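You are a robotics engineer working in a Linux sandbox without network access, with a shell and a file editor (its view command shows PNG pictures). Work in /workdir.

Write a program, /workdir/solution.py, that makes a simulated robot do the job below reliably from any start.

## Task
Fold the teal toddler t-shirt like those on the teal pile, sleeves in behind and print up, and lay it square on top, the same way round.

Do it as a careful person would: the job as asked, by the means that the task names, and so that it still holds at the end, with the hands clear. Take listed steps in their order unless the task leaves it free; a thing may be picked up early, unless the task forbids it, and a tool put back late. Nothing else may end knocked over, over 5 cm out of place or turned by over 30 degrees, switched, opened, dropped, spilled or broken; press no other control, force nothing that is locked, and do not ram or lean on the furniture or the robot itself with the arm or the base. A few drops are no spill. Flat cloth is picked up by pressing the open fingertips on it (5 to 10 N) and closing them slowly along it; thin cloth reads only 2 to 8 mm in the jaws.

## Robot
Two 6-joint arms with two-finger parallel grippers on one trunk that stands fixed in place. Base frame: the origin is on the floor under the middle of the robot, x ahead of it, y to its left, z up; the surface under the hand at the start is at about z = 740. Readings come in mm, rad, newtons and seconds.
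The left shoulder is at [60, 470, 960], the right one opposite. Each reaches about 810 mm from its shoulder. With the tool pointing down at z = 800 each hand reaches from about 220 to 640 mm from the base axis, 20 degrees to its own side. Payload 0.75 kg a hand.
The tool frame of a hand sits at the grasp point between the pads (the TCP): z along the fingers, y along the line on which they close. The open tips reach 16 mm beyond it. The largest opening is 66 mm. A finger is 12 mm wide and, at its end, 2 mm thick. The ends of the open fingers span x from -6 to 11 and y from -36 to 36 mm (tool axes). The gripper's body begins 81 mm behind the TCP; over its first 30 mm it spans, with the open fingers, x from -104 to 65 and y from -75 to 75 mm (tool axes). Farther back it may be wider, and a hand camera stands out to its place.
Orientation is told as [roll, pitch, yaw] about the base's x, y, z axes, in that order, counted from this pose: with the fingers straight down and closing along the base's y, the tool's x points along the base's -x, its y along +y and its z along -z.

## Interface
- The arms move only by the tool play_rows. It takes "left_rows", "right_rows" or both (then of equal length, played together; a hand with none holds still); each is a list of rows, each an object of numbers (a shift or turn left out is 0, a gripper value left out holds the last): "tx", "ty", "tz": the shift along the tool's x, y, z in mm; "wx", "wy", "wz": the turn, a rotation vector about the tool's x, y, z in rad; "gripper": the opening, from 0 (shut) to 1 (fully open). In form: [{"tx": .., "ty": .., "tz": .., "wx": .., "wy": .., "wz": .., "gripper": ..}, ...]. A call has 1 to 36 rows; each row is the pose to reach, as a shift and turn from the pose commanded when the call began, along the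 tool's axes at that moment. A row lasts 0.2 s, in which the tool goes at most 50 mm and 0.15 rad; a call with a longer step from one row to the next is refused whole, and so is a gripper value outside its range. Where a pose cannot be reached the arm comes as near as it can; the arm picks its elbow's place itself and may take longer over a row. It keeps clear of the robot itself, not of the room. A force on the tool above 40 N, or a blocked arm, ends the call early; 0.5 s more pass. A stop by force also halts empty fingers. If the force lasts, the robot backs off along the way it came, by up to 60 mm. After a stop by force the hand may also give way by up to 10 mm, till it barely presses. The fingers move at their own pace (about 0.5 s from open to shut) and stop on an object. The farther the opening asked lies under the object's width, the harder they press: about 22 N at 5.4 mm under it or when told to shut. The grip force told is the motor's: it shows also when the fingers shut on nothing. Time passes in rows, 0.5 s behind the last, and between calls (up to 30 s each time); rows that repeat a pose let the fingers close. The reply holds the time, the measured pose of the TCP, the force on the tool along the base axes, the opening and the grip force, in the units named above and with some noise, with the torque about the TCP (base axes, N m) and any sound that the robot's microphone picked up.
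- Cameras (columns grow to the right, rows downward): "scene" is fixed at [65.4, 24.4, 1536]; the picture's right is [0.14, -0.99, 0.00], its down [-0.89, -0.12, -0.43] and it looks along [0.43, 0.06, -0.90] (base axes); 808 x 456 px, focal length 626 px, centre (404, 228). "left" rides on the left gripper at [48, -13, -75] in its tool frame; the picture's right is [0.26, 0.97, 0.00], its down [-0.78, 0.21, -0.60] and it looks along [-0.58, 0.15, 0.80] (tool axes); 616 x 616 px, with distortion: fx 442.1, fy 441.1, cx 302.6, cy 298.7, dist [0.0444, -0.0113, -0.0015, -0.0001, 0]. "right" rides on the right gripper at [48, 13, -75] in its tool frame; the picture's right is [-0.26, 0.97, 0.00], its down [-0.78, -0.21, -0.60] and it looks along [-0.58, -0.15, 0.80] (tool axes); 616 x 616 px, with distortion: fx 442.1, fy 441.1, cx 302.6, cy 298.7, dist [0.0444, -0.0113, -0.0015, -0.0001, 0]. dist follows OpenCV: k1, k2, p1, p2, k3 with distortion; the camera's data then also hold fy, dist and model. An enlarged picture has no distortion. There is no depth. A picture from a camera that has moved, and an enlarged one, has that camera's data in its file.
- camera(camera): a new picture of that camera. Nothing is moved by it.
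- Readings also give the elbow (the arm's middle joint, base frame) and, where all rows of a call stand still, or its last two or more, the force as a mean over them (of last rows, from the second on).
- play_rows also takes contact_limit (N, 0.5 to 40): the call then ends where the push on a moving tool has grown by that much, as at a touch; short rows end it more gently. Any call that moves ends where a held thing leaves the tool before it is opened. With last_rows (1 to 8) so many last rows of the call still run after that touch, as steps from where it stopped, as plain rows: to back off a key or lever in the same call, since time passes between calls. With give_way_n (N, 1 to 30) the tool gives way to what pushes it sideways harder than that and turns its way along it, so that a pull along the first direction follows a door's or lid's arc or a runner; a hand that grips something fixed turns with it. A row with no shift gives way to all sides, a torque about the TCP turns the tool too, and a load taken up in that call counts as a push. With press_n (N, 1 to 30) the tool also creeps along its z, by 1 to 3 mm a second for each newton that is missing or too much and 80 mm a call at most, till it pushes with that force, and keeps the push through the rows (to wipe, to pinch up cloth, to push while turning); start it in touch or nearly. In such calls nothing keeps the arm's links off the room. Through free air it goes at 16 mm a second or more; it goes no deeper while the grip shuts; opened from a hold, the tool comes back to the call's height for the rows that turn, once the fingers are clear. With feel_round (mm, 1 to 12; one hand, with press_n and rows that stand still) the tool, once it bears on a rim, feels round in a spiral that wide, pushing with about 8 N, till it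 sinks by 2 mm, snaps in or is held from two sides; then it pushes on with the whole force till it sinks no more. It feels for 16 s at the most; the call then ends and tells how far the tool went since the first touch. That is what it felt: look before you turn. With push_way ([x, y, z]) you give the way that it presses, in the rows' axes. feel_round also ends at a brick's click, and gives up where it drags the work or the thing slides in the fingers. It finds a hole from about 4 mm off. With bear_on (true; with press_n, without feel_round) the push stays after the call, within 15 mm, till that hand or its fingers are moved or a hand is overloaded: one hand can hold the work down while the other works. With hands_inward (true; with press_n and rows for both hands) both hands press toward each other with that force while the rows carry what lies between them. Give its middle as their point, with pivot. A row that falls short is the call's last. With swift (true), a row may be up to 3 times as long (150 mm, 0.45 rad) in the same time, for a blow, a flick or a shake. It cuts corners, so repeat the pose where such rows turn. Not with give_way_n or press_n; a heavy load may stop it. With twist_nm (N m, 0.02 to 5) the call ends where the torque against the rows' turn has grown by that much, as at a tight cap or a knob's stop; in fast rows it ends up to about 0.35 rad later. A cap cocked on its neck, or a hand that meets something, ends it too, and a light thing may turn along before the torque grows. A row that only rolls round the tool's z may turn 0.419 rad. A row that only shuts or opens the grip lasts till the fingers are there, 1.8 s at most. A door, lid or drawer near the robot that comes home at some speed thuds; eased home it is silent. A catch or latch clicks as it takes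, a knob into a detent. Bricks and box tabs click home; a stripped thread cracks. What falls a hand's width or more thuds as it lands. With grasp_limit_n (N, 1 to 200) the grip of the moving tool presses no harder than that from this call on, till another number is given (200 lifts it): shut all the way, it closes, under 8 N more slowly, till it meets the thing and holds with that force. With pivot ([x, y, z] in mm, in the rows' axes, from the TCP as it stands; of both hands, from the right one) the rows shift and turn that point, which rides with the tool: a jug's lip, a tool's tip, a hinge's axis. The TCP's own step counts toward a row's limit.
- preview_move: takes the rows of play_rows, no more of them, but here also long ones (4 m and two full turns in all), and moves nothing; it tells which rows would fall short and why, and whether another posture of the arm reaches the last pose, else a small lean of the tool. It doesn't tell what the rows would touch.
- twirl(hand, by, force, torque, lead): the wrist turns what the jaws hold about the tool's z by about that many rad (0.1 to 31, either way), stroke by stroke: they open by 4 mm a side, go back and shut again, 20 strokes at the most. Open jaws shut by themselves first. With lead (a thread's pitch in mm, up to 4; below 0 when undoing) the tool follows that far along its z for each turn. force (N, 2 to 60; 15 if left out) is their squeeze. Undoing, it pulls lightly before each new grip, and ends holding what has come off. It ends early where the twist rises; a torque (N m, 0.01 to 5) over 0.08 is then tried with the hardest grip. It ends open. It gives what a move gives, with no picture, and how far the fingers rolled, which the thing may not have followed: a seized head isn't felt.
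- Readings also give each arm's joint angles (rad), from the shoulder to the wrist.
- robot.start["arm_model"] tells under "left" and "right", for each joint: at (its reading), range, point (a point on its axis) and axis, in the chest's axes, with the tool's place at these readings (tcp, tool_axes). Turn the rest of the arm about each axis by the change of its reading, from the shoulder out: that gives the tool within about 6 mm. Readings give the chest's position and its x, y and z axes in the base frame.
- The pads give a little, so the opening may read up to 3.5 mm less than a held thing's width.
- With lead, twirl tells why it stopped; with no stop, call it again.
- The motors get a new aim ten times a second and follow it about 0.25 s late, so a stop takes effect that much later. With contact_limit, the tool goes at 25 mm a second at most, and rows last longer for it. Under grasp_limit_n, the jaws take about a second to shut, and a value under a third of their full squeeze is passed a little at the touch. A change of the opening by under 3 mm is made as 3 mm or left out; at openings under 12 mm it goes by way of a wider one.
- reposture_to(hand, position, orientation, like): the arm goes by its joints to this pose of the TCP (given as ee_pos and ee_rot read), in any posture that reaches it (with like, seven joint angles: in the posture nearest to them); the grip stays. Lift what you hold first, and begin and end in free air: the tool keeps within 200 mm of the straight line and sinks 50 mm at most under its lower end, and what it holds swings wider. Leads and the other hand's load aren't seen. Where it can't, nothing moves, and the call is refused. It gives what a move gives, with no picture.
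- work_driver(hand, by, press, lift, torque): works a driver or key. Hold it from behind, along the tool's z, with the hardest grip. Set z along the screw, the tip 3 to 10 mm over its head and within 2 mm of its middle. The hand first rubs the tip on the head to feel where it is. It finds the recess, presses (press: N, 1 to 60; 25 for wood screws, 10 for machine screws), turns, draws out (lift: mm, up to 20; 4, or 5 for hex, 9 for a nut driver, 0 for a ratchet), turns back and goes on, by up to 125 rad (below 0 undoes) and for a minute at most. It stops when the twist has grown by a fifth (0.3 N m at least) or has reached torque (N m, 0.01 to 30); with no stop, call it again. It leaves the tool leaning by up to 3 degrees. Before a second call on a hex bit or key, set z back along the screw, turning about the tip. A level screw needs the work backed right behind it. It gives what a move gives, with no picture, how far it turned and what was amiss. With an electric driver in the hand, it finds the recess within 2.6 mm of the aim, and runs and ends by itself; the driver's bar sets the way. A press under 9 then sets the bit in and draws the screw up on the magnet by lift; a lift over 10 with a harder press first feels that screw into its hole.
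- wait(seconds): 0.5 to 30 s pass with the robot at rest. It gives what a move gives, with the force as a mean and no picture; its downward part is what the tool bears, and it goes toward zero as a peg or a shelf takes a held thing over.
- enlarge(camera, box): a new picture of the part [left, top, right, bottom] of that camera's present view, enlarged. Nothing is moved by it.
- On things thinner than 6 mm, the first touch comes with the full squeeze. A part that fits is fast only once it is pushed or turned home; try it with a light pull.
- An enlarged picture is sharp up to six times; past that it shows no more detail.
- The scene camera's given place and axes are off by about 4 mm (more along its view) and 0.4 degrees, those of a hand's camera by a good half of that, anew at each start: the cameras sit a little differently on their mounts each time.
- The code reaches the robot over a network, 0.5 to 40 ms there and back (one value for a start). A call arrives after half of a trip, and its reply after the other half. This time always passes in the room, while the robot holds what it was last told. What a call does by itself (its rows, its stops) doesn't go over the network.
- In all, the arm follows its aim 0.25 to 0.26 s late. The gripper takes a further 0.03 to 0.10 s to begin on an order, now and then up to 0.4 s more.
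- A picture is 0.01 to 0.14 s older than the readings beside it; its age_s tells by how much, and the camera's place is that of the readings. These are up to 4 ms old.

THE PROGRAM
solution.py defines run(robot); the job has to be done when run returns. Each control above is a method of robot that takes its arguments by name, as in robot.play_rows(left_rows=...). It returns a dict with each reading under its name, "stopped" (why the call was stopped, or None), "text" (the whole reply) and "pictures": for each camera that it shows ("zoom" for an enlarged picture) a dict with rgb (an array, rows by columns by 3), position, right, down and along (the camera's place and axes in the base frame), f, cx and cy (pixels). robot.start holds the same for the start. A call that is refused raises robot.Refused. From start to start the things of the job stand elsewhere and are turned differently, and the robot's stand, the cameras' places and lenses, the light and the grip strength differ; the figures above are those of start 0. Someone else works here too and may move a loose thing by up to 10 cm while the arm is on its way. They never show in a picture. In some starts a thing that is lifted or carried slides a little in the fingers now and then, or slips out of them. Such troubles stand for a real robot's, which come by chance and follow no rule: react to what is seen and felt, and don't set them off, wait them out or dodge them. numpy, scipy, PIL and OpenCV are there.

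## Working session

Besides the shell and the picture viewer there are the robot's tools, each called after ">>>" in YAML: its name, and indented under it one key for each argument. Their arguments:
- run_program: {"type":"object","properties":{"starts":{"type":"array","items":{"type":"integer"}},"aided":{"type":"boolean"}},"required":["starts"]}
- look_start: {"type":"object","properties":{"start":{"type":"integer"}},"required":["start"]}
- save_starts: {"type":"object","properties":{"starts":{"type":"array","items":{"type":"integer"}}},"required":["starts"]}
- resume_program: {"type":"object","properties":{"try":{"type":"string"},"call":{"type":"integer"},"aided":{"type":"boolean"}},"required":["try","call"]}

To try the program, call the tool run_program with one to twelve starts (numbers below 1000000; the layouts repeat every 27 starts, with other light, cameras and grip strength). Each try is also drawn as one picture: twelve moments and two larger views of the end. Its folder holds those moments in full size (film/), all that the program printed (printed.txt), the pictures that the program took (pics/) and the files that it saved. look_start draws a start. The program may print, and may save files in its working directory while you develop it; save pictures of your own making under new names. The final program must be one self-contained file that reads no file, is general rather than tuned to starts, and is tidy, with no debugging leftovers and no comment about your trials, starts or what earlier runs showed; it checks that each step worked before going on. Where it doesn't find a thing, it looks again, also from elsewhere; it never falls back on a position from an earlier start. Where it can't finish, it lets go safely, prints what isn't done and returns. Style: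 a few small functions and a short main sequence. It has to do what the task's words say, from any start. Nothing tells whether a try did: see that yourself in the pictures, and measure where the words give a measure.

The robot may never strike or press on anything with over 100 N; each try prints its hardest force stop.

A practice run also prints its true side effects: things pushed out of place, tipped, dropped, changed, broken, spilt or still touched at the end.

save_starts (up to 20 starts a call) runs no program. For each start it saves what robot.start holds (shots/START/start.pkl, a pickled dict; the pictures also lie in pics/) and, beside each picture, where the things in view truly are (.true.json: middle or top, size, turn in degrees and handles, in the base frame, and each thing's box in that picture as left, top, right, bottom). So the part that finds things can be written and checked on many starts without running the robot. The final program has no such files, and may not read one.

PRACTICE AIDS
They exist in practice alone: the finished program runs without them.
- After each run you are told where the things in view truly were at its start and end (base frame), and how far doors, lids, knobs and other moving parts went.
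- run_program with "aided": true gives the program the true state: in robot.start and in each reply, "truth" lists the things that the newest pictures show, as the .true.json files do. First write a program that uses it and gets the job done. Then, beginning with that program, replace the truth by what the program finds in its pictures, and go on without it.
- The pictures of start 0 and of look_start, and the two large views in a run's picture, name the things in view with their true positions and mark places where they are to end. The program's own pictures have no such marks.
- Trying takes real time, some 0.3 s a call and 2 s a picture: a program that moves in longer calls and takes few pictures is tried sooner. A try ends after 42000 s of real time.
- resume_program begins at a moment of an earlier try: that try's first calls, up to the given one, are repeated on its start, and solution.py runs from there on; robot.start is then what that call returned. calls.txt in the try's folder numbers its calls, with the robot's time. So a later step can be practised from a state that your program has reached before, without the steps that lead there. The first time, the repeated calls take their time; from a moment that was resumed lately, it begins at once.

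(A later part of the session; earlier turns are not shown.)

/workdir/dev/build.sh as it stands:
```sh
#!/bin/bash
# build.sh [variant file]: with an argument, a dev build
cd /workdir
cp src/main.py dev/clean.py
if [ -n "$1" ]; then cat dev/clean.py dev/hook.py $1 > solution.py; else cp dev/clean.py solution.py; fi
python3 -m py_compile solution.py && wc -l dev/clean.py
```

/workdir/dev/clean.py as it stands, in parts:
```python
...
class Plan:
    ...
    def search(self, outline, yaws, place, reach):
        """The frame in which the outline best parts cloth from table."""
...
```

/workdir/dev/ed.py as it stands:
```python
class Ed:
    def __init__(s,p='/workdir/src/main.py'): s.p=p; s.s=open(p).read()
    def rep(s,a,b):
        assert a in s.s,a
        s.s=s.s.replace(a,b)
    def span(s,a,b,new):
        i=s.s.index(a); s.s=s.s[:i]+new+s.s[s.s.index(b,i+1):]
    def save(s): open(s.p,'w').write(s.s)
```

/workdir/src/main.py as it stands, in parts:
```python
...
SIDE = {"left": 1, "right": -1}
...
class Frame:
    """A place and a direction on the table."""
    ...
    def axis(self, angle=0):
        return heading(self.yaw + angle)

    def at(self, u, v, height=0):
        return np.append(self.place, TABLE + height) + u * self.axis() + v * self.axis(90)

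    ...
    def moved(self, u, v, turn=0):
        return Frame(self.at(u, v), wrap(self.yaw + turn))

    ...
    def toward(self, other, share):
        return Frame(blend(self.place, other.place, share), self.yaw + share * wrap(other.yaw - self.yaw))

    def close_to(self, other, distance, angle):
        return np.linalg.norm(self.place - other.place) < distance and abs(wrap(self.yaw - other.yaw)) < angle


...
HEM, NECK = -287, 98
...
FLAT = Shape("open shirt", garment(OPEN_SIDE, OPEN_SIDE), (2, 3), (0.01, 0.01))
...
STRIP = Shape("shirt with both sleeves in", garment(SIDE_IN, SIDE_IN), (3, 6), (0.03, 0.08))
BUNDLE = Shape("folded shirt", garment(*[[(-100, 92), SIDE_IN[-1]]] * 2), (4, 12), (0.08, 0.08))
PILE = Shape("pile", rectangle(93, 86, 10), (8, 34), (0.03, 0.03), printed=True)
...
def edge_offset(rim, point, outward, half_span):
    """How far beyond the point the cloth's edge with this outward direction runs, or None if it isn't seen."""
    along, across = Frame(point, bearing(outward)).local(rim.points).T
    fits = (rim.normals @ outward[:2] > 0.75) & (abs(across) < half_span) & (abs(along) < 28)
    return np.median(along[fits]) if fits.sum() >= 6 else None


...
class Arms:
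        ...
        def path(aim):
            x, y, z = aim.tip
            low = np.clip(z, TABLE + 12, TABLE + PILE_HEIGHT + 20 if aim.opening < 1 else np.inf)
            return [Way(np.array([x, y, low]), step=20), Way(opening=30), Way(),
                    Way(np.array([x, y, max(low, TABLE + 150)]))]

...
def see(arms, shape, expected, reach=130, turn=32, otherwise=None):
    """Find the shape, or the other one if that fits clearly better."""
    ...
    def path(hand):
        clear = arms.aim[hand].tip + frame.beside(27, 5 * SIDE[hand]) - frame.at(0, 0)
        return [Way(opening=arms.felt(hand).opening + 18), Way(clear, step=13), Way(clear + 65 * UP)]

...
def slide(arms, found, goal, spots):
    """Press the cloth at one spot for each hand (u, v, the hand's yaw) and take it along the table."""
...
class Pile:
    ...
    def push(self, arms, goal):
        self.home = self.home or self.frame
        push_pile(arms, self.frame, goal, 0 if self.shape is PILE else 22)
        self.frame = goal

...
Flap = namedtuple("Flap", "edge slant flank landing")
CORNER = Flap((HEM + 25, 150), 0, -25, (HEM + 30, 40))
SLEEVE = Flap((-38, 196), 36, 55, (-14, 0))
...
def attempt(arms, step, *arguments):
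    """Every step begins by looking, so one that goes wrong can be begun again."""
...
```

View /workdir/m.png

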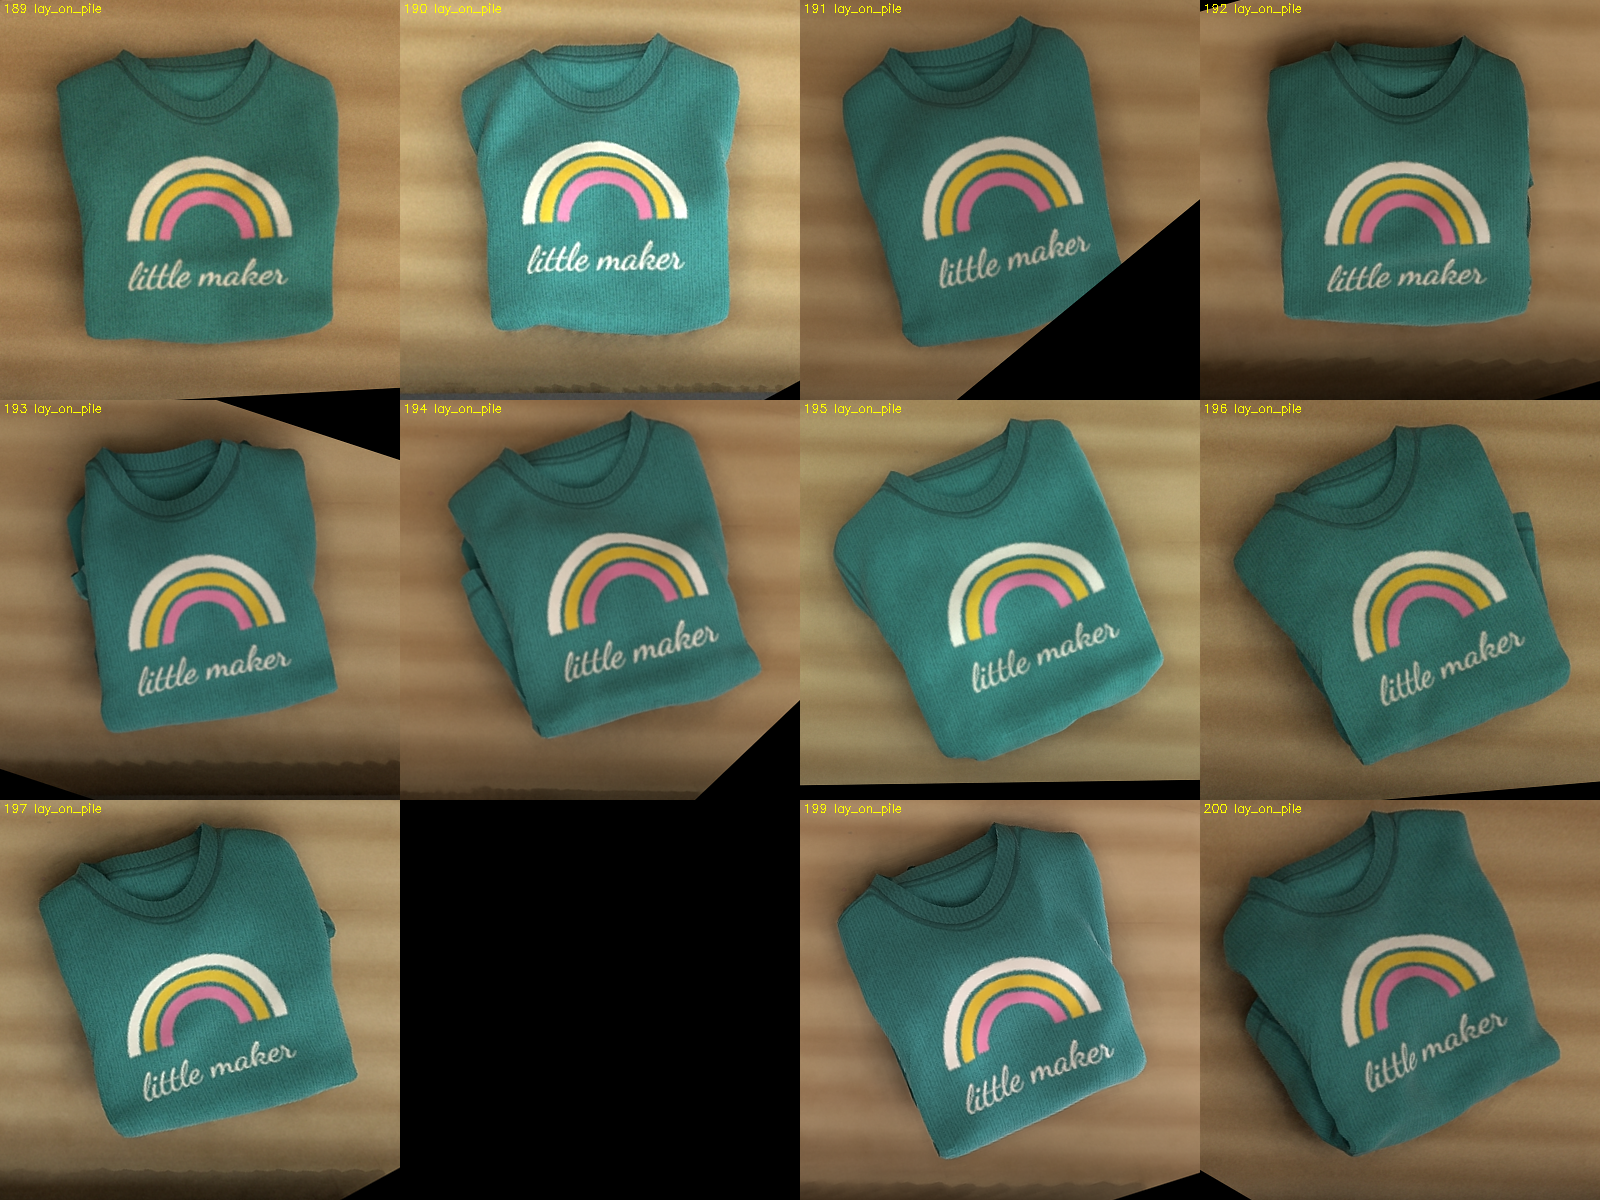

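```bash
cd /workdir; for s in 195 197 199 192 193; do echo == $s; grep -B4 "TROUBLE" runs/033_start$s/log.txt | grep -v "edge\|find\|pic" | cut -c1-230; done; cat dev/dry2.py | head -70
```

```text
== 195
#36 t=53.4 fold_in.pinch L [485 184 727] e=[ 2 -5 14] F=[-3  2 23] g=34.7/6  
TROUBLE fold_in.pinch.press_lightly stopped in row 2 (left hand): the held thing left the tool; the commanded pose is now the measured one
--
TROUBLE fold_in.pinch stopped in row 6 (right hand): the force on the tool passed its limit at 40 N (the readings are from after the stop); the commanded pose is now the measured one
== 197
#29 t=40.3 fold_in.pinch L [478 186 727] e=[ 1 -1 13] F=[-8  8 15] g=34.4/4  
TROUBLE fold_in.pinch stopped in row 2 (left hand): the force on the tool passed its limit at 40 N (the readings are from after the stop); the commanded pose is now the measured one
== 199
#18 t=26.0 fold_in.pinch L [271 142 733] e=[ 3 -3  7] F=[ 2 -2  4] g=33.0/0  
#19 t=26.9 fold_in.pinch.press_lightly L [271 142 731] e=[ 3 -3  8] F=[-1  2 10] g=33.2/0  
TROUBLE fold_in.pinch stopped in row 3 (left hand): the force on the tool passed its limit at 52 N (the readings are from after the stop); the commanded pose is now the measured one
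--
   motif 1434
#161 t=268.7 put_back.push.push_pile R [ 408 -221  750] e=[0 4 3] F=[3 0 4] g=66.0/0  
#162 t=271.4 put_back.push.push_pile R [ 401 -249  890] e=[ -4  -5 -14] F=[-1 -1 -6] g=66.0/0  
TROUBLE put_back it does not go where it is pushed
== 192
== 193
import sys; sys.path.insert(0,'/workdir/dev')
from kin import Check
exec(open('/workdir/dev/clean.py').read())
import pickle
L={0:(236,116,-8,377,-301,-14),1:(228,58,2,320,-409,-4),2:(249,50,-2,424,-363,11),3:(230,-40,-4,339,-520,29),4:(237,18,3,357,-430,-2),5:(234,72,-6,454,-430,9),6:(210,6,-9,439,-407,28),7:(260,71,18,421,-275,32),8:(218,102,-11,368,-359,4),9:(248,148,-22,463,-377,20),10:(252,-24,20,440,-383,16),11:(232,106,3,446,-387,-6),12:(214,-91,11,394,-474,-3),13:(255,14,0,333,-415,15),
 20:(260,5,-22,470,-520,-20),21:(260,75,22,340,-270,-20),22:(262,-140,22,470,-500,32),23:(255,220,-22,400,-290,0)}
def where():
    f=sys._getframe(2); n=[]
    while f:
        c=f.f_code.co_name
        if c not in('attempt','run','move','play','fold_and_stack') and c[0]!='<': n.append(c)
        f=f.f_back
    return '.'.join(n[::-1])
class R:
    Refused=KeyError
    def __init__(s,k): s.start=pickle.load(open(f'/workdir/shots/{k%14}/start.pkl','rb'))
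def play(s,plan):
    w=where(); S.t+=.5+.2*len(plan); S.n+=1
    for ways in plan:
        for h,q in ways.items():
            r=row(s.aim[h],q); assert np.linalg.norm([r['tx'],r['ty'],r['tz']])<50 and np.linalg.norm([r['wx'],r['wy'],r['wz']])<.15
        s.aim.update(ways); [S.c.note(h+' lean',-np.degrees(np.arccos(min(1,-a.axes[2,2])))+40,f'{S.n}{w}') for h,a in ways.items()]; S.c.row({h:(a.tip,a.axes) for h,a in s.aim.items()},f'{S.n}{w}')
_felt=Arms.felt; Arms.felt=lambda s,h:s.aim[h]._replace(tip=s.aim[h].tip-14*UP,opening=max(s.aim[h].opening,3)) if hasattr(s,'aim') else _felt(s,h)
Arms.play=play; Arms.picture=lambda s,c:None; Arms.lag=lambda s,h:np.array([0,0,-10. if s.aim[h].tip[2]<748 else 0])
Arms.pressing=lambda s,h:12; check_held=lambda *a:None; edge_offset=lambda *a:0; find_collar=lambda *a:None
class Plan:
    def __init__(s,*a): pass
    def rim(s): pass
def find(p,shape,e,*a):
    if shape in(PILE,FULL_PILE) if 0 else shape.name.startswith('pile'):
        if not S.p: e=Frame(S.l[3:5],S.l[5]); S.p=1
    elif not S.s: e=Frame(Frame(S.l[:2],S.l[2]).at(287,0),S.l[2]); S.s=1
    return Found(shape,e,np.ones(2),1,Rim(np.zeros((1,2)),None))
print_top=lambda *a:np.array([20.,12])
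class S: pass
for a in sys.argv[1:]: exec(a)
for k,l in L.items():
    S.l=l; S.t=S.n=S.p=S.s=0; S.c=Check(); run(R(k))
    print(k,round(S.t),{k:v for k,v in S.c.worst.items() if v[0]<(15 if 'table' in k or 'plate' in k else 14 if 'q5min' in k else 2 if 'q2' in k else 4.7)})
```

```bash
cd /workdir; grep -A3 "put_back.spot" runs/033_start199/log.txt | grep "pic\|find" | cut -c1-40,120-330 | sed 's/c=.*n=//' | cut -c1-200; grep "put_back.push" runs/033_start199/log.txt | cut -c1-120;  grep -m2 -A3 "pic right centre.make_room" runs/033_start199/log.txt | cut -c1-330; sed -n 14,24p runs/033_start199/log.txt | cut -c1-200
```

```text
#148 pic right put_back.spot.spot_pile.l150.0, 798.0]] n=[459.0, -86.0, 770.0]
   find pile with the shirt on it [0.6 1
#152 pic right put_back.spot.spot_pile.l-376.0, 797.0]] n=[532.0, -317.0, 768.0]
   find pile with the shirt on it [0.63 
#156 pic right put_back.spot.spot_pile.l-377.0, 797.0]] n=[533.0, -317.0, 768.0]
   find pile with the shirt on it [0.62 
#160 pic right put_back.spot.spot_pile.l-379.0, 797.0]] n=[533.0, -320.0, 768.0]
   find pile with the shirt on it [0.62 
#166 pic right put_back.spot.spot_pile.l-379.0, 797.0]] n=[533.0, -320.0, 768.0]
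   find pile with the shirt on it [0.61 
#149 t=234.4 put_back.push.push_pile R [314  -6 750] e=[1 1 3] F=[-1 -2  4] g=66.0/0  
#150 t=239.8 put_back.push.push_pile R [ 394 -251  890] e=[ -3  -2 -15] F=[ 0 -2 -8] g=66.0/0  
#153 t=247.6 put_back.push.push_pile R [ 408 -219  750] e=[0 3 3] F=[1 0 3] g=66.0/0  
#154 t=250.3 put_back.push.push_pile R [ 401 -249  890] e=[ -2  -4 -16] F=[ 0 -1 -7] g=66.0/0  
#157 t=258.1 put_back.push.push_pile R [ 409 -219  750] e=[-1  3  4] F=[3 2 3] g=66.0/0  
#158 t=260.9 put_back.push.push_pile R [ 402 -249  890] e=[ -2  -4 -14] F=[ 0 -1 -7] g=66.0/0  
#161 t=268.7 put_back.push.push_pile R [ 408 -221  750] e=[0 4 3] F=[3 0 4] g=66.0/0  
#162 t=271.4 put_back.push.push_pile R [ 401 -249  890] e=[ -4  -5 -14] F=[-1 -1 -6] g=66.0/0  
#4 pic right centre.make_room.spot_pile.look_down teal t:[444.0, 47.0, 742.0],None c=[[303.0, -165.0, 742.0], [201.0, 118.0, 742.0]] n=[614.0, 108.0, 742.0] folded:[440.0, -383.0, 770.0],-74.0 folded:[443.0, -372.0, 750.0],-76.0
   motif 1344
   find pile [0.81 1.  ] exp [ 430. -400.] 0 -> [ 425. -358.] 15.0 size [185. 171.]
#5 t=7.2 centre.make_room.spot_pile.look_down R [ 396 -365  890] e=[2 2 6] F=[2 0 5] g=66.0/0  
#6 pic right centre.make_room.spot_pile.look_down teal t:[444.0, 47.0, 742.0],None c=[[303.0, -165.0, 742.0], [201.0, 118.0, 742.0]] n=[614.0, 108.0, 742.0] folded:[440.0, -383.0, 770.0],-74.0 folded:[443.0, -372.0, 750.0],-76.0
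   motif 1409
   find pile [0.81 1.  ] exp [ 425. -358.] 15 -> [ 426. -370.] 14.8 size [181. 170.]
#8 t=13.0 centre.slide L [403 166 775] e=[ 2 -3  8] F=[ 3 -1  5] g=49.0/0 R [489 -69 775] e=[2 1 6] F=[-1  1  3] g=49.6/0  
   find open shirt [0.44 1.  ] exp [521.  76.] 20 -> [522.  76.] 20.1 size [399. 477.]
#10 t=14.8 centre.slide L [403 172 731] e=[ 0 -7  7] F=[ 2 -2  5] g=49.0/0 R [493 -73 729] e=[ 3 10 21] F=[13 10 16] g=50.3/2  
#11 t=17.7 centre.slide L [464 125 830] e=[ -9   2 -18] F=[-1  0 -5] g=49.0/0 R [ 464 -125  830] e=[ -6  -2 -18] F=[-1 -1 -6] g=49.6/0  
#13 pic scene centre.see teal t:[455.0, -2.0, 742.0],None c=[[256.0, -154.0, 742.0], [254.0, 147.0, 743.0]] n=[632.0, 0.0, 742.0] folded:[440.0, -383.0, 770.0],-74.0 folded:[443.0, -372.0, 750.0],-76.
   find open shirt [0.61 0.99] exp [544.   0.] 0 -> [538.  -0.] 0.4 size [394. 476.]
#14 pic scene see teal t:[455.0, -2.0, 742.0],None c=[[256.0, -154.0, 742.0], [254.0, 147.0, 743.0]] n=[632.0, 0.0, 742.0] folded:[440.0, -383.0, 770.0],-74.0 folded:[443.0, -372.0, 750.0],-76.0
   find open shirt [0.61 1.  ] exp [538.  -0.] 0 -> [538.   0.] 0.5 size [394. 476.]
   edge -3.0
   edge -0.8
#15 t=24.1 fold_in.pinch L [278 138 756] e=[ 3 -2  8] F=[ 2 -2  5] g=33.0/0  
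#16 pic scene fold_in.pinch.check_unmoved teal t:[455.0, -2.0, 742.0],None c=[[256.0, -154.0, 742.0], [254.0, 147.0, 743.0]] n=[632.0, 0.0, 742.0] folded:[440.0, -383.0, 770.0],-74.0 folded:[443.0, -3
```

```bash
cd /workdir; grep -A3 "put_back.spot" runs/033_start199/log.txt | grep "pic\|find" | sed 's/teal t.*n=\[[^]]*\]//' | cut -c1-200; python3 dev/g.py 033 199 '*put_back*:*' 5 320
```

```text
#148 pic right put_back.spot.spot_pile.look_down 
   find pile with the shirt on it [0.6 1. ] exp [ 368. -130.] 19 -> [ 350. -121.] 16.9 size [194. 194.]
#152 pic right put_back.spot.spot_pile.look_down 
   find pile with the shirt on it [0.63 1.  ] exp [ 427. -371.] 15 -> [ 422. -338.] 9.9 size [194. 184.]
#156 pic right put_back.spot.spot_pile.look_down 
   find pile with the shirt on it [0.62 1.  ] exp [ 427. -371.] 15 -> [ 423. -339.] 10.0 size [194. 184.]
#160 pic right put_back.spot.spot_pile.look_down 
   find pile with the shirt on it [0.62 1.  ] exp [ 427. -371.] 15 -> [ 422. -340.] 9.6 size [194. 184.]
#166 pic right put_back.spot.spot_pile.look_down 
   find pile with the shirt on it [0.61 1.  ] exp [ 427. -371.] 15 -> [ 422. -340.] 9.4 size [194. 184.]
```

View /workdir/m.png

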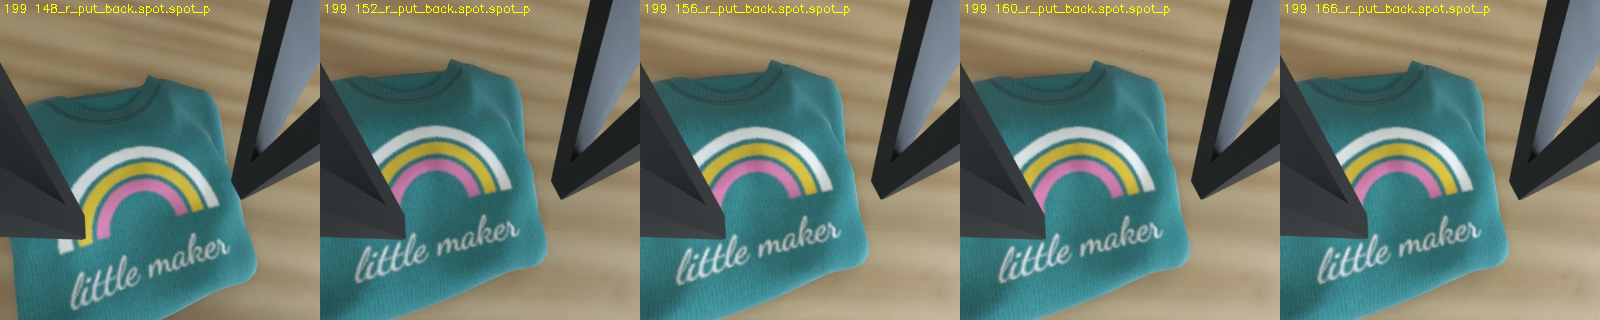

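```bash
cd /workdir; cat > dev/c3.py <<'E'
"""the strip as found before the half fold against the truth; where the hem landed"""
import sys,glob,re,numpy as np
for d in sorted(glob.glob(f'/workdir/runs/{sys.argv[1]}'),key=lambda s:int(s.split('start')[-1])):
    L=open(d+'/log.txt').read().split('\n'); k=[i for i,l in enumerate(L) if 'fold_in_half' in l]
    if not k: continue
    j=max(i for i in range(k[0]) if 'find shirt with both' in L[i]); p=max(i for i in range(j) if ' pic ' in L[i])
    m=re.search(r'c=(\[\[.*\]\]) n=(\[.*?\])',L[p]); c=np.array(eval(m[1]))[:,:2]; n=np.array(eval(m[2]))[:2]
    g=re.search(r'-> \[ *([-\d.]+) +([-\d.]+) *\] ([-\d.]+) size \[([\d.]+) ([\d.]+)',L[j]); x,y,a,ln,w=map(float,g.groups()); s=ln/393; e=np.array([np.cos(np.radians(a)),np.sin(np.radians(a))])
    neck=np.array([x,y])+98*s*e; hem=np.array([x,y])-281*s*e
    q=min(i for i in range(k[-1],len(L)) if ' pic scene see' in L[i]); m=re.search(r'c=(\[\[.*\]\]) n=(\[.*?\])',L[q]); c2=np.array(eval(m[1]))[:,:2]; n2=np.array(eval(m[2]))[:2]
    print(d[-3:],L[j].split('in ')[1][:12],'yaw',a,'len',ln,'neck err',(neck-n).round(),'hem err',(hem-c.mean(0)).round(),'| landed hem-neck',(c2.mean(0)-n2).round(),'corners',(c2-n2).round().tolist(),L[q+1][-32:])
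E
python3 dev/c3.py '033*'
```

```text
189 [0.89 1.  ]  yaw -0.2 len 380.0 neck err [-10.  -0.] hem err [-19.  -2.] | landed hem-neck [-54.   2.] corners [[-56.0, -29.0], [-53.0, 34.0]] 547.  -1.] -1.7 size [212. 188.]
190 [1. 1.] exp  yaw 0.4 len 383.0 neck err [-7. -1.] hem err [-18.  -8.] | landed hem-neck [-67.   5.] corners [[-67.0, -20.0], [-67.0, 30.0]] [564.  -5.] 6.0 size [213. 181.]
191 [1. 1.] exp  yaw 0.0 len 385.0 neck err [-4.  1.] hem err [-14.   8.] | landed hem-neck [-56.  -9.] corners [[-58.0, -37.0], [-53.0, 19.0]] [550.  -3.] 1.9 size [213. 180.]
192 [0.52 1.  ]  yaw -0.1 len 395.0 neck err [ 6. -0.] hem err [-20.  -4.] | landed hem-neck [-32.  30.] corners [[-31.0, -16.0], [-32.0, 75.0]] [558.  -1.] 1.6 size [212. 184.]
193 [0.61 1.  ]  yaw 1.2 len 392.0 neck err [ 13. -12.] hem err [-5. -2.] | landed hem-neck [-34.  -6.] corners [[-33.0, -37.0], [-35.0, 24.0]] [554.  10.] 3.2 size [212. 184.]
194 [1. 1.] exp  yaw 0.4 len 388.0 neck err [ 4. -7.] hem err [-23.  -0.] | landed hem-neck [-62.   4.] corners [[-53.0, -14.0], [-71.0, 23.0]] 555.  -0.] -0.2 size [210. 182.]
195 [1. 1.] exp  yaw -0.5 len 377.0 neck err [-10.  -5.] hem err [-16.  -2.] | landed hem-neck [-60. -12.] corners [[-62.0, -37.0], [-58.0, 13.0]] 539.  -2.] -1.4 size [213. 179.]
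196 [1. 1.] exp  yaw -1.4 len 388.0 neck err [-7. -7.] hem err [-27.  -8.] | landed hem-neck [-59.  10.] corners [[-62.0, -9.0], [-56.0, 30.0]] 553.  -3.] -1.6 size [209. 185.]
197 [0.58 1.  ]  yaw -0.8 len 392.0 neck err [10.  8.] hem err [-7. -9.] | landed hem-neck [-36.  28.] corners [[-33.0, -22.0], [-40.0, 77.0]] [554.   3.] 0.8 size [212. 189.]
199 [0.55 1.  ]  yaw 0.6 len 394.0 neck err [ 9. -1.] hem err [-23.  -2.] | landed hem-neck [-36.   6.] corners [[-38.0, -13.0], [-35.0, 26.0]] 563.   2.] -0.4 size [212. 172.]
200 [1. 1.] exp  yaw 0.8 len 386.0 neck err [2. 3.] hem err [-14.   2.] | landed hem-neck [-55.   2.] corners [[-51.0, -28.0], [-59.0, 33.0]] [555.   1.] 1.4 size [210. 181.]
```

```bash
cd /workdir; cp src/main.py dev/main_033.py; cat > /tmp/e.py <<'E'
import sys; sys.path.insert(0,'/workdir/dev')
from ed import Ed
e=Ed()
e.rep("CORNER_IN = [(HEM + 6, 78), (-140, 102), (-68, 126), (-77, 165), (0, 226), (12, 221), (62, 138)]",
      "CORNER_IN = [(HEM + 6, 76), (-140, 97), (-72, 117), (-84, 153), (-22, 216), (-10, 214), (54, 139)]")
e.rep("(abs(along) < 28)","(abs(along) < 38)")
e.rep('''Grasp = namedtuple("Grasp", "neck half_span lengths errors")
''','''Grasp = namedtuple("Grasp", "neck half_span lengths errors")
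Spot = namedtuple("Spot", "u v yaw slack", defaults=(0,))
''')
e.rep('''    """Press the cloth at one spot for each hand (u, v, the hand's yaw) and take it along the table."""
    def way(hand, share, height=None, step=45):
        (u, v, yaw), frame = spots[hand], found.frame.toward(goal, share)
        tip = frame.at(u, v)
''','''    """Press the cloth at one spot for each hand and take it along the table. A spot lies short by its slack."""
    def way(hand, share, height=None, step=45):
        (u, v, yaw, slack), frame = spots[hand], found.frame.toward(goal, share)
        tip = frame.at(u + (1 - share) * slack, v)
''')
e.rep("        return u, side * grip[1], side * 65\n","        return Spot(u, side * grip[1], side * 65)\n")
e.rep('''{"left": (u, v, angle - 28), "right": (-u, -v, angle - 152)}''','''{"left": Spot(u, v, angle - 28), "right": Spot(-u, -v, angle - 152)}''')
e.rep('''def fold(arms, shirt, before''','''def smooth_out(arms, shirt):
    """Draw the hem toward the robot, which takes out the slack that sliding leaves."""
    def spot(side):
        hem = edge_offset(found.rim, found.frame.at(HEM, side * 110), found.frame.axis(180), 25)
        return Spot(HEM + 50, side * 120, side * 65, -(hem or 0))

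    found = see(arms, FLAT, shirt)
    slide(arms, found, found.frame.moved(-14, 0), {hand: spot(side) for hand, side in SIDE.items()})


def fold(arms, shirt, before''')
e.rep('''pile, 258, (-80, 125))
''','''pile, 274, (-80, 125))
    attempt(arms, smooth_out, shirt)
''')
e.rep("CORNER = Flap((HEM + 25, 150), 0, -25, (HEM + 30, 40))","CORNER = Flap((HEM + 25, 150), 0, -25, (HEM + 27, 34))")
e.rep("SLEEVE = Flap((-38, 196), 36, 55, (-14, 0))","SLEEVE = Flap((-41, 195), 40, 36, (-4, -16))")
e.rep("HEM_WAY = 422","HEM_WAY = 402")
e.rep("87, (20, 0), 10","79, (8, 0), 16")
e.rep('''    start, end = hold.edge - hold.bite * outward + error, shirt.at(*np.multiply(flap.landing, (1, side))) + error
''','''    start = hold.edge - hold.bite * outward + error
    end = shirt.at(*np.multiply(flap.landing, (1, side))) + np.clip(error, -11, 11)
''')
e.rep('''        x, y = self.home.place
        for _ in range(4):
            self.spot(arms)
            if self.frame.close_to(self.home, 32, 18):
                return
            self.push(arms, Frame((x + 12 * (x < 345), y), self.home.yaw))
''','''        aim = self.home.place + (12 * (self.home.place[0] < 345), 0)
        for pushes in range(4):
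            self.spot(arms)
            if self.frame.close_to(self.home, 32, 18):
                return
            aim = aim + np.clip(self.home.place - self.frame.place, -15, 15) * (pushes > 0)
            self.push(arms, Frame(aim, self.home.yaw))
''')
e.save()
E
python3 /tmp/e.py; cat > dev/v1.py <<'E'
def VARIANT(n):
    k=n%27
    f=[30,40][k%2]; d=(36-f)*0.707
    return dict(SLEEVE=Flap((round(-41+d),round(195+d)),40,f,([1,-6][k%2],[-12,-20][k//2%2]-[3,0][k%2])),CORNER=CORNER._replace(landing=(HEM+27,[30,38,34][k//4%3])))
E
dev/build.sh dev/v1.py; python3 dev/dry2.py 2>&1 | cut -c1-400
```

```text
785 dev/clean.py
0 208 {'left lean': (3.4, '41fold.fold_in_half.release'), 'right lean': (3.4, '41fold.fold_in_half.release'), 'left plate': (-4.7, '71lay_on_pile.release'), 'right plate': (11.6, '71lay_on_pile.release')}
1 210 {'left lean': (3.4, '41fold.fold_in_half.release'), 'right lean': (3.4, '41fold.fold_in_half.release'), 'left plate': (6.5, '71lay_on_pile.release'), 'right plate': (-7.4, '71lay_on_pile.release')}
2 210 {'left lean': (3.4, '41fold.fold_in_half.release'), 'right lean': (3.4, '41fold.fold_in_half.release'), 'left roll': (4.6, '71lay_on_pile.release'), 'left plate': (0.7, '71lay_on_pile.release')}
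3 216 {'left lean': (3.4, '41fold.fold_in_half.release'), 'right lean': (3.4, '41fold.fold_in_half.release'), 'left plate': (3.4, '71lay_on_pile.release'), 'right plate': (-3.1, '71lay_on_pile.release')}
4 209 {'left lean': (3.4, '41fold.fold_in_half.release'), 'right lean': (3.4, '41fold.fold_in_half.release'), 'left plate': (0.6, '71lay_on_pile.release'), 'right plate': (1.7, '71lay_on_pile.release')}
5 212 {'left lean': (3.4, '41fold.fold_in_half.release'), 'right lean': (3.4, '41fold.fold_in_half.release'), 'left roll': (4.3, '71lay_on_pile.release'), 'left plate': (1.0, '71lay_on_pile.release')}
6 213 {'left lean': (3.4, '41fold.fold_in_half.release'), 'right lean': (3.4, '41fold.fold_in_half.release'), 'left roll': (4.6, '71lay_on_pile.release'), 'left plate': (1.5, '71lay_on_pile.release')}
7 219 {'left lean': (3.4, '44fold.fold_in_half.release'), 'right lean': (3.4, '44fold.fold_in_half.release'), 'left roll': (4.1, '74lay_on_pile.release'), 'left plate': (0.7, '74lay_on_pile.release')}
8 210 {'left lean': (3.4, '41fold.fold_in_half.release'), 'right lean': (3.4, '41fold.fold_in_half.release'), 'left plate': (-1.9, '71lay_on_pile.release'), 'right plate': (7.2, '71lay_on_pile.release')}
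9 213 {'left lean': (3.4, '41fold.fold_in_half.release'), 'right lean': (3.4, '41fold.fold_in_half.release'), 'left roll': (4.1, '71lay_on_pile.release'), 'left plate': (0.7, '71lay_on_pile.release')}
10 212 {'left lean': (3.4, '41fold.fold_in_half.release'), 'right lean': (3.4, '41fold.fold_in_half.release'), 'left roll': (4.3, '71lay_on_pile.release'), 'left plate': (1.0, '71lay_on_pile.release')}
11 211 {'left lean': (3.4, '41fold.fold_in_half.release'), 'right lean': (3.4, '41fold.fold_in_half.release'), 'left roll': (4.2, '71lay_on_pile.release'), 'left plate': (0.8, '71lay_on_pile.release')}
12 211 {'left lean': (3.4, '41fold.fold_in_half.release'), 'right lean': (3.4, '41fold.fold_in_half.release'), 'left plate': (-4.2, '71lay_on_pile.release'), 'right plate': (11.6, '71lay_on_pile.release')}
13 210 {'left lean': (3.4, '41fold.fold_in_half.release'), 'right lean': (3.4, '41fold.fold_in_half.release'), 'left plate': (5.8, '71lay_on_pile.release'), 'right plate': (-6.5, '71lay_on_pile.release')}
20 214 {'left lean': (3.4, '41fold.fold_in_half.release'), 'right lean': (3.4, '41fold.fold_in_half.release'), 'left roll': (4.6, '71lay_on_pile.release'), 'left plate': (1.5, '71lay_on_pile.release')}
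21 216 {'left lean': (3.4, '44fold.fold_in_half.release'), 'right lean': (3.4, '44fold.fold_in_half.release'), 'left plate': (6.5, '74lay_on_pile.release'), 'right plate': (-7.4, '74lay_on_pile.release')}
22 216 {'left lean': (3.4, '41fold.fold_in_half.release'), 'right lean': (3.4, '41fold.fold_in_half.release'), 'left roll': (4.5, '71lay_on_pile.release'), 'left plate': (1.2, '71lay_on_pile.release')}
23 217 {'left lean': (3.4, '44fold.fold_in_half.release'), 'right lean': (3.4, '44fold.fold_in_half.release'), 'left roll': (3.9, '74lay_on_pile.release'), 'left plate': (-7.9, '74lay_on_pile.release')}
```

```bash
cd /workdir; sed -i 's/print_top=lambda \*a:np.array(\[20.,12\])/print_top=lambda *a:np.array([8.,5])/' dev/dry2.py; sed -i 's/garment(\*\[\[(-100, 92), SIDE_IN\[-1\]\]\] \* 2)/garment(*[[(-92, 90), SIDE_IN[-1]]] * 2)/' src/main.py; grep -n "^BUNDLE" src/main.py; dev/build.sh dev/v1.py; python3 dev/dry2.py 2>&1 | cut -c1-300 | sed "s/'left lean.*'right lean': ([^)]*)//"; grep -n "plate" dev/kin.py
```

```text
106:BUNDLE = Shape("folded shirt", garment(*[[(-92, 90), SIDE_IN[-1]]] * 2), (4, 12), (0.08, 0.08))
785 dev/clean.py
0 187 {, 'left plate': (11.6, '65lay_on_pile.release')}
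1 189 {, 'left plate': (12.5, '65lay_on_pile.release'), 'right plate': (11.6, '65lay_on_pile.release')}
2 189 {, 'left plate': (11.6, '65lay_on_pile.release')}
3 195 {, 'left plate': (11.6, '65lay_on_pile.release'), 'right plate': (11.6, '65lay_on_pile.release')}
4 189 {, 'left plate': (11.6, '65lay_on_pile.release'), 'right plate': (11.6, '65lay_on_pile.release')}
5 191 {, 'left plate': (11.6, '65lay_on_pile.release')}
6 193 {, 'left plate': (11.6, '65lay_on_pile.release')}
7 198 {, 'left plate': (11.6, '68lay_on_pile.release')}
8 189 {, 'left plate': (11.6, '65lay_on_pile.release'), 'right plate': (11.6, '65lay_on_pile.release')}
9 192 {, 'left plate': (11.6, '65lay_on_pile.release')}
10 191 {, 'left plate': (11.6, '65lay_on_pile.release')}
11 191 {, 'left plate': (11.6, '65lay_on_pile.release')}
12 191 {, 'left plate': (11.6, '65lay_on_pile.release')}
13 189 {, 'left plate': (11.6, '65lay_on_pile.release'), 'right plate': (11.6, '65lay_on_pile.release')}
20 193 {, 'left plate': (11.6, '65lay_on_pile.release')}
21 195 {, 'left plate': (12.5, '68lay_on_pile.release'), 'right plate': (11.6, '68lay_on_pile.release')}
22 195 {, 'left plate': (11.6, '65lay_on_pile.release')}
23 196 {, 'left plate': (11.6, '68lay_on_pile.release')}
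26:            B=p+BODY@R.T; s.note(h+' plate',np.max([B[:,0]-180,B[:,2]-850],0).min(),tag); s.note(h+' table',B[:-2,2].min()-740,tag)
```

>>> run_program:
  starts: [216,217,218,219,220,221,222,223,224,225,226,227]
  aided: true

```text
start 216: the program ran to its end; ended at 239 s after 152 calls; force stops 0; side effects: none; picture: runs/034_start216/film.png
truly, at the start (base frame, mm): teal toddler t-shirt middle [439.0, 88.0, 742.0], its own corners (two of the hem, then the upper outer ends) [[215.0, -33.0, 742.0], [256.0, 265.0, 743.0], [570.0, 303.0, 743.0], [508.0, -153.0, 743.0]], the middle of its top edge [617.0, 64.0, 742.0], 100% lying open; folded teal t-shirt middle [376.0, -301.0, 770.0], turned -104.0 degrees; folded teal t-shirt middle [381.0, -298.0, 750.0], turned -107.0 degrees
truly, at the end (base frame, mm): teal toddler t-shirt middle [344.0, -293.0, 782.0], its own corners (two of the hem, then the upper outer ends) [[420.0, -230.0, 742.0], [368.0, -364.0, 787.0], [395.0, -315.0, 789.0], [443.0, -224.0, 743.0]], the middle of its top edge [446.0, -347.0, 782.0], 38% lying open; folded teal t-shirt middle [358.0, -316.0, 770.0], turned -106.0 degrees
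The shirt is not folded neatly on the pile: it sticks out over the pile's edge

start 217: the program ran to its end; ended at 239 s after 147 calls; force stops 0; side effects: none; picture: runs/034_start217/film.png
truly, at the start (base frame, mm): teal toddler t-shirt middle [433.0, 64.0, 742.0], its own corners (two of the hem, then the upper outer ends) [[233.0, -93.0, 742.0], [223.0, 208.0, 743.0], [526.0, 298.0, 743.0], [542.0, -162.0, 743.0]], the middle of its top edge [613.0, 70.0, 742.0], 100% lying open; folded teal t-shirt middle [320.0, -409.0, 770.0], turned -94.0 degrees; folded teal t-shirt middle [325.0, -404.0, 750.0], turned -96.0 degrees
truly, at the end (base frame, mm): teal toddler t-shirt middle [308.0, -399.0, 795.0], its own corners (two of the hem, then the upper outer ends) [[360.0, -362.0, 786.0], [336.0, -438.0, 794.0], [376.0, -385.0, 787.0], [351.0, -440.0, 788.0]], the middle of its top edge [422.0, -420.0, 784.0], 29% lying open; folded teal t-shirt middle [331.0, -402.0, 770.0], turned -98.0 degrees; folded teal t-shirt middle [338.0, -405.0, 750.0], turned -97.0 degrees

start 218: the program ran to its end; ended at 233 s after 141 calls; force stops 0; side effects: none; picture: runs/034_start218/film.png
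truly, at the start (base frame, mm): teal toddler t-shirt middle [454.0, 43.0, 742.0], its own corners (two of the hem, then the upper outer ends) [[244.0, -101.0, 742.0], [254.0, 200.0, 743.0], [562.0, 270.0, 743.0], [548.0, -190.0, 743.0]], the middle of its top edge [634.0, 37.0, 742.0], 100% lying open; folded teal t-shirt middle [424.0, -363.0, 770.0], turned -79.0 degrees; folded teal t-shirt middle [429.0, -354.0, 750.0], turned -82.0 degrees
truly, at the end (base frame, mm): teal toddler t-shirt middle [402.0, -373.0, 793.0], its own corners (two of the hem, then the upper outer ends) [[459.0, -316.0, 786.0], [460.0, -404.0, 792.0], [450.0, -338.0, 799.0], [461.0, -391.0, 795.0]], the middle of its top edge [512.0, -356.0, 782.0], 31% lying open; folded teal t-shirt middle [423.0, -366.0, 770.0], turned -84.0 degrees; folded teal t-shirt middle [430.0, -362.0, 750.0], turned -83.0 degrees

start 219: the program ran to its end; ended at 232 s after 144 calls; force stops 0; side effects: none; picture: runs/034_start219/film.png
truly, at the start (base frame, mm): teal toddler t-shirt middle [435.0, -54.0, 742.0], its own corners (two of the hem, then the upper outer ends) [[220.0, -191.0, 742.0], [241.0, 110.0, 742.0], [551.0, 168.0, 743.0], [520.0, -291.0, 743.0]], the middle of its top edge [614.0, -67.0, 742.0], 100% lying open; folded teal t-shirt middle [339.0, -520.0, 770.0], turned -61.0 degrees; folded teal t-shirt middle [339.0, -513.0, 750.0], turned -63.0 degrees
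truly, at the end (base frame, mm): teal toddler t-shirt middle [321.0, -555.0, 795.0], its own corners (two of the hem, then the upper outer ends) [[329.0, -480.0, 792.0], [371.0, -573.0, 792.0], [371.0, -512.0, 790.0], [381.0, -545.0, 781.0]], the middle of its top edge [419.0, -496.0, 785.0], 31% lying open; folded teal t-shirt middle [338.0, -541.0, 770.0], turned -56.0 degrees; folded teal t-shirt middle [336.0, -548.0, 750.0], turned -56.0 degrees

start 220: the program ran to its end; ended at 254 s after 152 calls; force stops 0; side effects: none; picture: runs/034_start220/film.png
truly, at the start (base frame, mm): teal toddler t-shirt middle [442.0, 28.0, 742.0], its own corners (two of the hem, then the upper outer ends) [[244.0, -132.0, 742.0], [230.0, 169.0, 743.0], [532.0, 263.0, 743.0], [554.0, -197.0, 743.0]], the middle of its top edge [622.0, 37.0, 742.0], 100% lying open; folded teal t-shirt middle [357.0, -430.0, 770.0], turned -92.0 degrees; folded teal t-shirt middle [363.0, -425.0, 750.0], turned -95.0 degrees
truly, at the end (base frame, mm): teal toddler t-shirt middle [339.0, -409.0, 795.0], its own corners (two of the hem, then the upper outer ends) [[378.0, -347.0, 790.0], [351.0, -440.0, 789.0], [410.0, -414.0, 784.0], [394.0, -411.0, 782.0]], the middle of its top edge [457.0, -422.0, 782.0], 31% lying open; folded teal t-shirt middle [374.0, -418.0, 770.0], turned -93.0 degrees; folded teal t-shirt middle [380.0, -418.0, 750.0], turned -95.0 degrees
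The shirt is not folded neatly on the pile: it sticks out over the pile's edge

start 221: the program ran to its end; ended at 233 s after 143 calls; force stops 0; side effects: none; picture: runs/034_start221/film.png
truly, at the start (base frame, mm): teal toddler t-shirt middle [438.0, 49.0, 742.0], its own corners (two of the hem, then the upper outer ends) [[217.0, -77.0, 742.0], [251.0, 222.0, 742.0], [564.0, 267.0, 743.0], [512.0, -191.0, 743.0]], the middle of its top edge [617.0, 29.0, 742.0], 100% lying open
truly, at the end (base frame, mm): teal toddler t-shirt middle [401.0, -420.0, 790.0], its own corners (two of the hem, then the upper outer ends) [[440.0, -375.0, 787.0], [414.0, -496.0, 786.0], [454.0, -426.0, 782.0], [442.0, -394.0, 788.0]], the middle of its top edge [536.0, -400.0, 782.0], 35% lying open; folded teal t-shirt middle [441.0, -411.0, 770.0], turned -85.0 degrees; folded teal t-shirt middle [448.0, -409.0, 750.0], turned -84.0 degrees
The shirt is not folded neatly on the pile: it sticks out over the pile's edge

start 222: the program ran to its end; ended at 224 s after 139 calls; force stops 0; side effects: none; picture: runs/034_start222/film.png
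truly, at the start (base frame, mm): teal toddler t-shirt middle [413.0, -26.0, 742.0], its own corners (two of the hem, then the upper outer ends) [[187.0, -142.0, 742.0], [234.0, 155.0, 742.0], [549.0, 186.0, 743.0], [477.0, -269.0, 743.0]], the middle of its top edge [591.0, -54.0, 742.0], 100% lying open; folded teal t-shirt middle [439.0, -407.0, 770.0], turned -62.0 degrees; folded teal t-shirt middle [440.0, -399.0, 750.0], turned -64.0 degrees
truly, at the end (base frame, mm): teal toddler t-shirt middle [436.0, -391.0, 794.0], its own corners (two of the hem, then the upper outer ends) [[485.0, -324.0, 788.0], [521.0, -386.0, 786.0], [470.0, -345.0, 794.0], [483.0, -396.0, 796.0]], the middle of its top edge [525.0, -343.0, 782.0], 28% lying open; folded teal t-shirt middle [454.0, -384.0, 770.0], turned -64.0 degrees; folded teal t-shirt middle [460.0, -382.0, 750.0], turned -64.0 degrees

start 223: the program ran to its end; ended at 145 s after 90 calls; force stops 0; side effects: none; picture: runs/034_start223/film.png
truly, at the start (base frame, mm): teal toddler t-shirt middle [454.0, 135.0, 742.0], its own corners (two of the hem, then the upper outer ends) [[307.0, -72.0, 742.0], [213.0, 214.0, 743.0], [479.0, 385.0, 743.0], [622.0, -53.0, 743.0]], the middle of its top edge [626.0, 191.0, 742.0], 100% lying open; folded teal t-shirt middle [421.0, -275.0, 770.0], turned -58.0 degrees; folded teal t-shirt middle [422.0, -269.0, 750.0], turned -61.0 degrees
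truly, at the end (base frame, mm): teal toddler t-shirt middle [444.0, -18.0, 746.0], its own corners (two of the hem, then the upper outer ends) [[253.0, -21.0, 760.0], [257.0, 25.0, 754.0], [540.0, -35.0, 761.0], [512.0, -204.0, 746.0]], the middle of its top edge [624.0, -1.0, 742.0], 66% lying open; folded teal t-shirt middle [416.0, -276.0, 770.0], turned -57.0 degrees; folded teal t-shirt middle [425.0, -281.0, 750.0], turned -60.0 degrees
The shirt is not folded neatly on the pile: the cloth's edge is not where it was

start 224: the program ran to its end; ended at 229 s after 140 calls; force stops 0; side effects: none; picture: runs/034_start224/film.png
truly, at the start (base frame, mm): teal toddler t-shirt middle [420.0, 64.0, 742.0], its own corners (two of the hem, then the upper outer ends) [[191.0, -46.0, 742.0], [246.0, 250.0, 742.0], [561.0, 272.0, 743.0], [477.0, -181.0, 743.0]], the middle of its top edge [597.0, 31.0, 742.0], 100% lying open; folded teal t-shirt middle [368.0, -359.0, 770.0], turned -86.0 degrees; folded teal t-shirt middle [374.0, -353.0, 750.0], turned -89.0 degrees
truly, at the end (base frame, mm): teal toddler t-shirt middle [358.0, -366.0, 796.0], its own corners (two of the hem, then the upper outer ends) [[414.0, -293.0, 790.0], [426.0, -415.0, 793.0], [413.0, -361.0, 802.0], [394.0, -383.0, 801.0]], the middle of its top edge [452.0, -377.0, 785.0], 28% lying open; folded teal t-shirt middle [365.0, -361.0, 770.0], turned -90.0 degrees; folded teal t-shirt middle [375.0, -362.0, 750.0], turned -89.0 degrees

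start 225: the program ran to its end; ended at 257 s after 153 calls; force stops 0; side effects: none; picture: runs/034_start225/film.png
truly, at the start (base frame, mm): teal toddler t-shirt middle [438.0, 72.0, 742.0], its own corners (two of the hem, then the upper outer ends) [[192.0, 8.0, 742.0], [303.0, 288.0, 742.0], [617.0, 249.0, 743.0], [448.0, -179.0, 743.0]], the middle of its top edge [606.0, 6.0, 742.0], 100% lying open
truly, at the end (base frame, mm): teal toddler t-shirt middle [414.0, -379.0, 795.0], its own corners (two of the hem, then the upper outer ends) [[443.0, -296.0, 783.0], [472.0, -426.0, 792.0], [459.0, -368.0, 789.0], [455.0, -355.0, 782.0]], the middle of its top edge [528.0, -360.0, 782.0], 32% lying open; folded teal t-shirt middle [452.0, -379.0, 770.0], turned -78.0 degrees; folded teal t-shirt middle [453.0, -371.0, 750.0], turned -75.0 degrees
The shirt is not folded neatly on the pile: it sticks out over the pile's edge

start 226: the program ran to its end; ended at 256 s after 151 calls; force stops 0; side effects: none; picture: runs/034_start226/film.png
truly, at the start (base frame, mm): teal toddler t-shirt middle [444.0, 47.0, 742.0], its own corners (two of the hem, then the upper outer ends) [[303.0, -165.0, 742.0], [201.0, 118.0, 742.0], [461.0, 298.0, 743.0], [618.0, -135.0, 743.0]], the middle of its top edge [614.0, 108.0, 742.0], 100% lying open; folded teal t-shirt middle [440.0, -383.0, 770.0], turned -74.0 degrees; folded teal t-shirt middle [443.0, -372.0, 750.0], turned -76.0 degrees
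truly, at the end (base frame, mm): teal toddler t-shirt middle [428.0, -361.0, 792.0], its own corners (two of the hem, then the upper outer ends) [[469.0, -288.0, 784.0], [496.0, -366.0, 791.0], [491.0, -328.0, 782.0], [459.0, -387.0, 796.0]], the middle of its top edge [528.0, -309.0, 782.0], 31% lying open; folded teal t-shirt middle [453.0, -369.0, 770.0], turned -76.0 degrees; folded teal t-shirt middle [458.0, -356.0, 750.0], turned -75.0 degrees

start 227: the program ran to its end; ended at 47 s after 30 calls; force stops 0; side effects: none; picture: runs/034_start227/film.png
truly, at the start (base frame, mm): teal toddler t-shirt middle [437.0, 115.0, 742.0], its own corners (two of the hem, then the upper outer ends) [[239.0, -45.0, 742.0], [225.0, 256.0, 742.0], [527.0, 350.0, 743.0], [549.0, -110.0, 743.0]], the middle of its top edge [617.0, 124.0, 742.0], 100% lying open; folded teal t-shirt middle [446.0, -387.0, 770.0], turned -96.0 degrees
truly, at the end (base frame, mm): teal toddler t-shirt middle [465.0, 19.0, 744.0], its own corners (two of the hem, then the upper outer ends) [[269.0, -128.0, 742.0], [294.0, 172.0, 742.0], [519.0, 252.0, 742.0], [579.0, -200.0, 741.0]], the middle of its top edge [629.0, 36.0, 742.0], 96% lying open; folded teal t-shirt middle [446.0, -387.0, 770.0], turned -96.0 degrees; folded teal t-shirt middle [451.0, -383.0, 750.0], turned -99.0 degrees
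The shirt is not folded neatly on the pile: the open shirt has been moved
```

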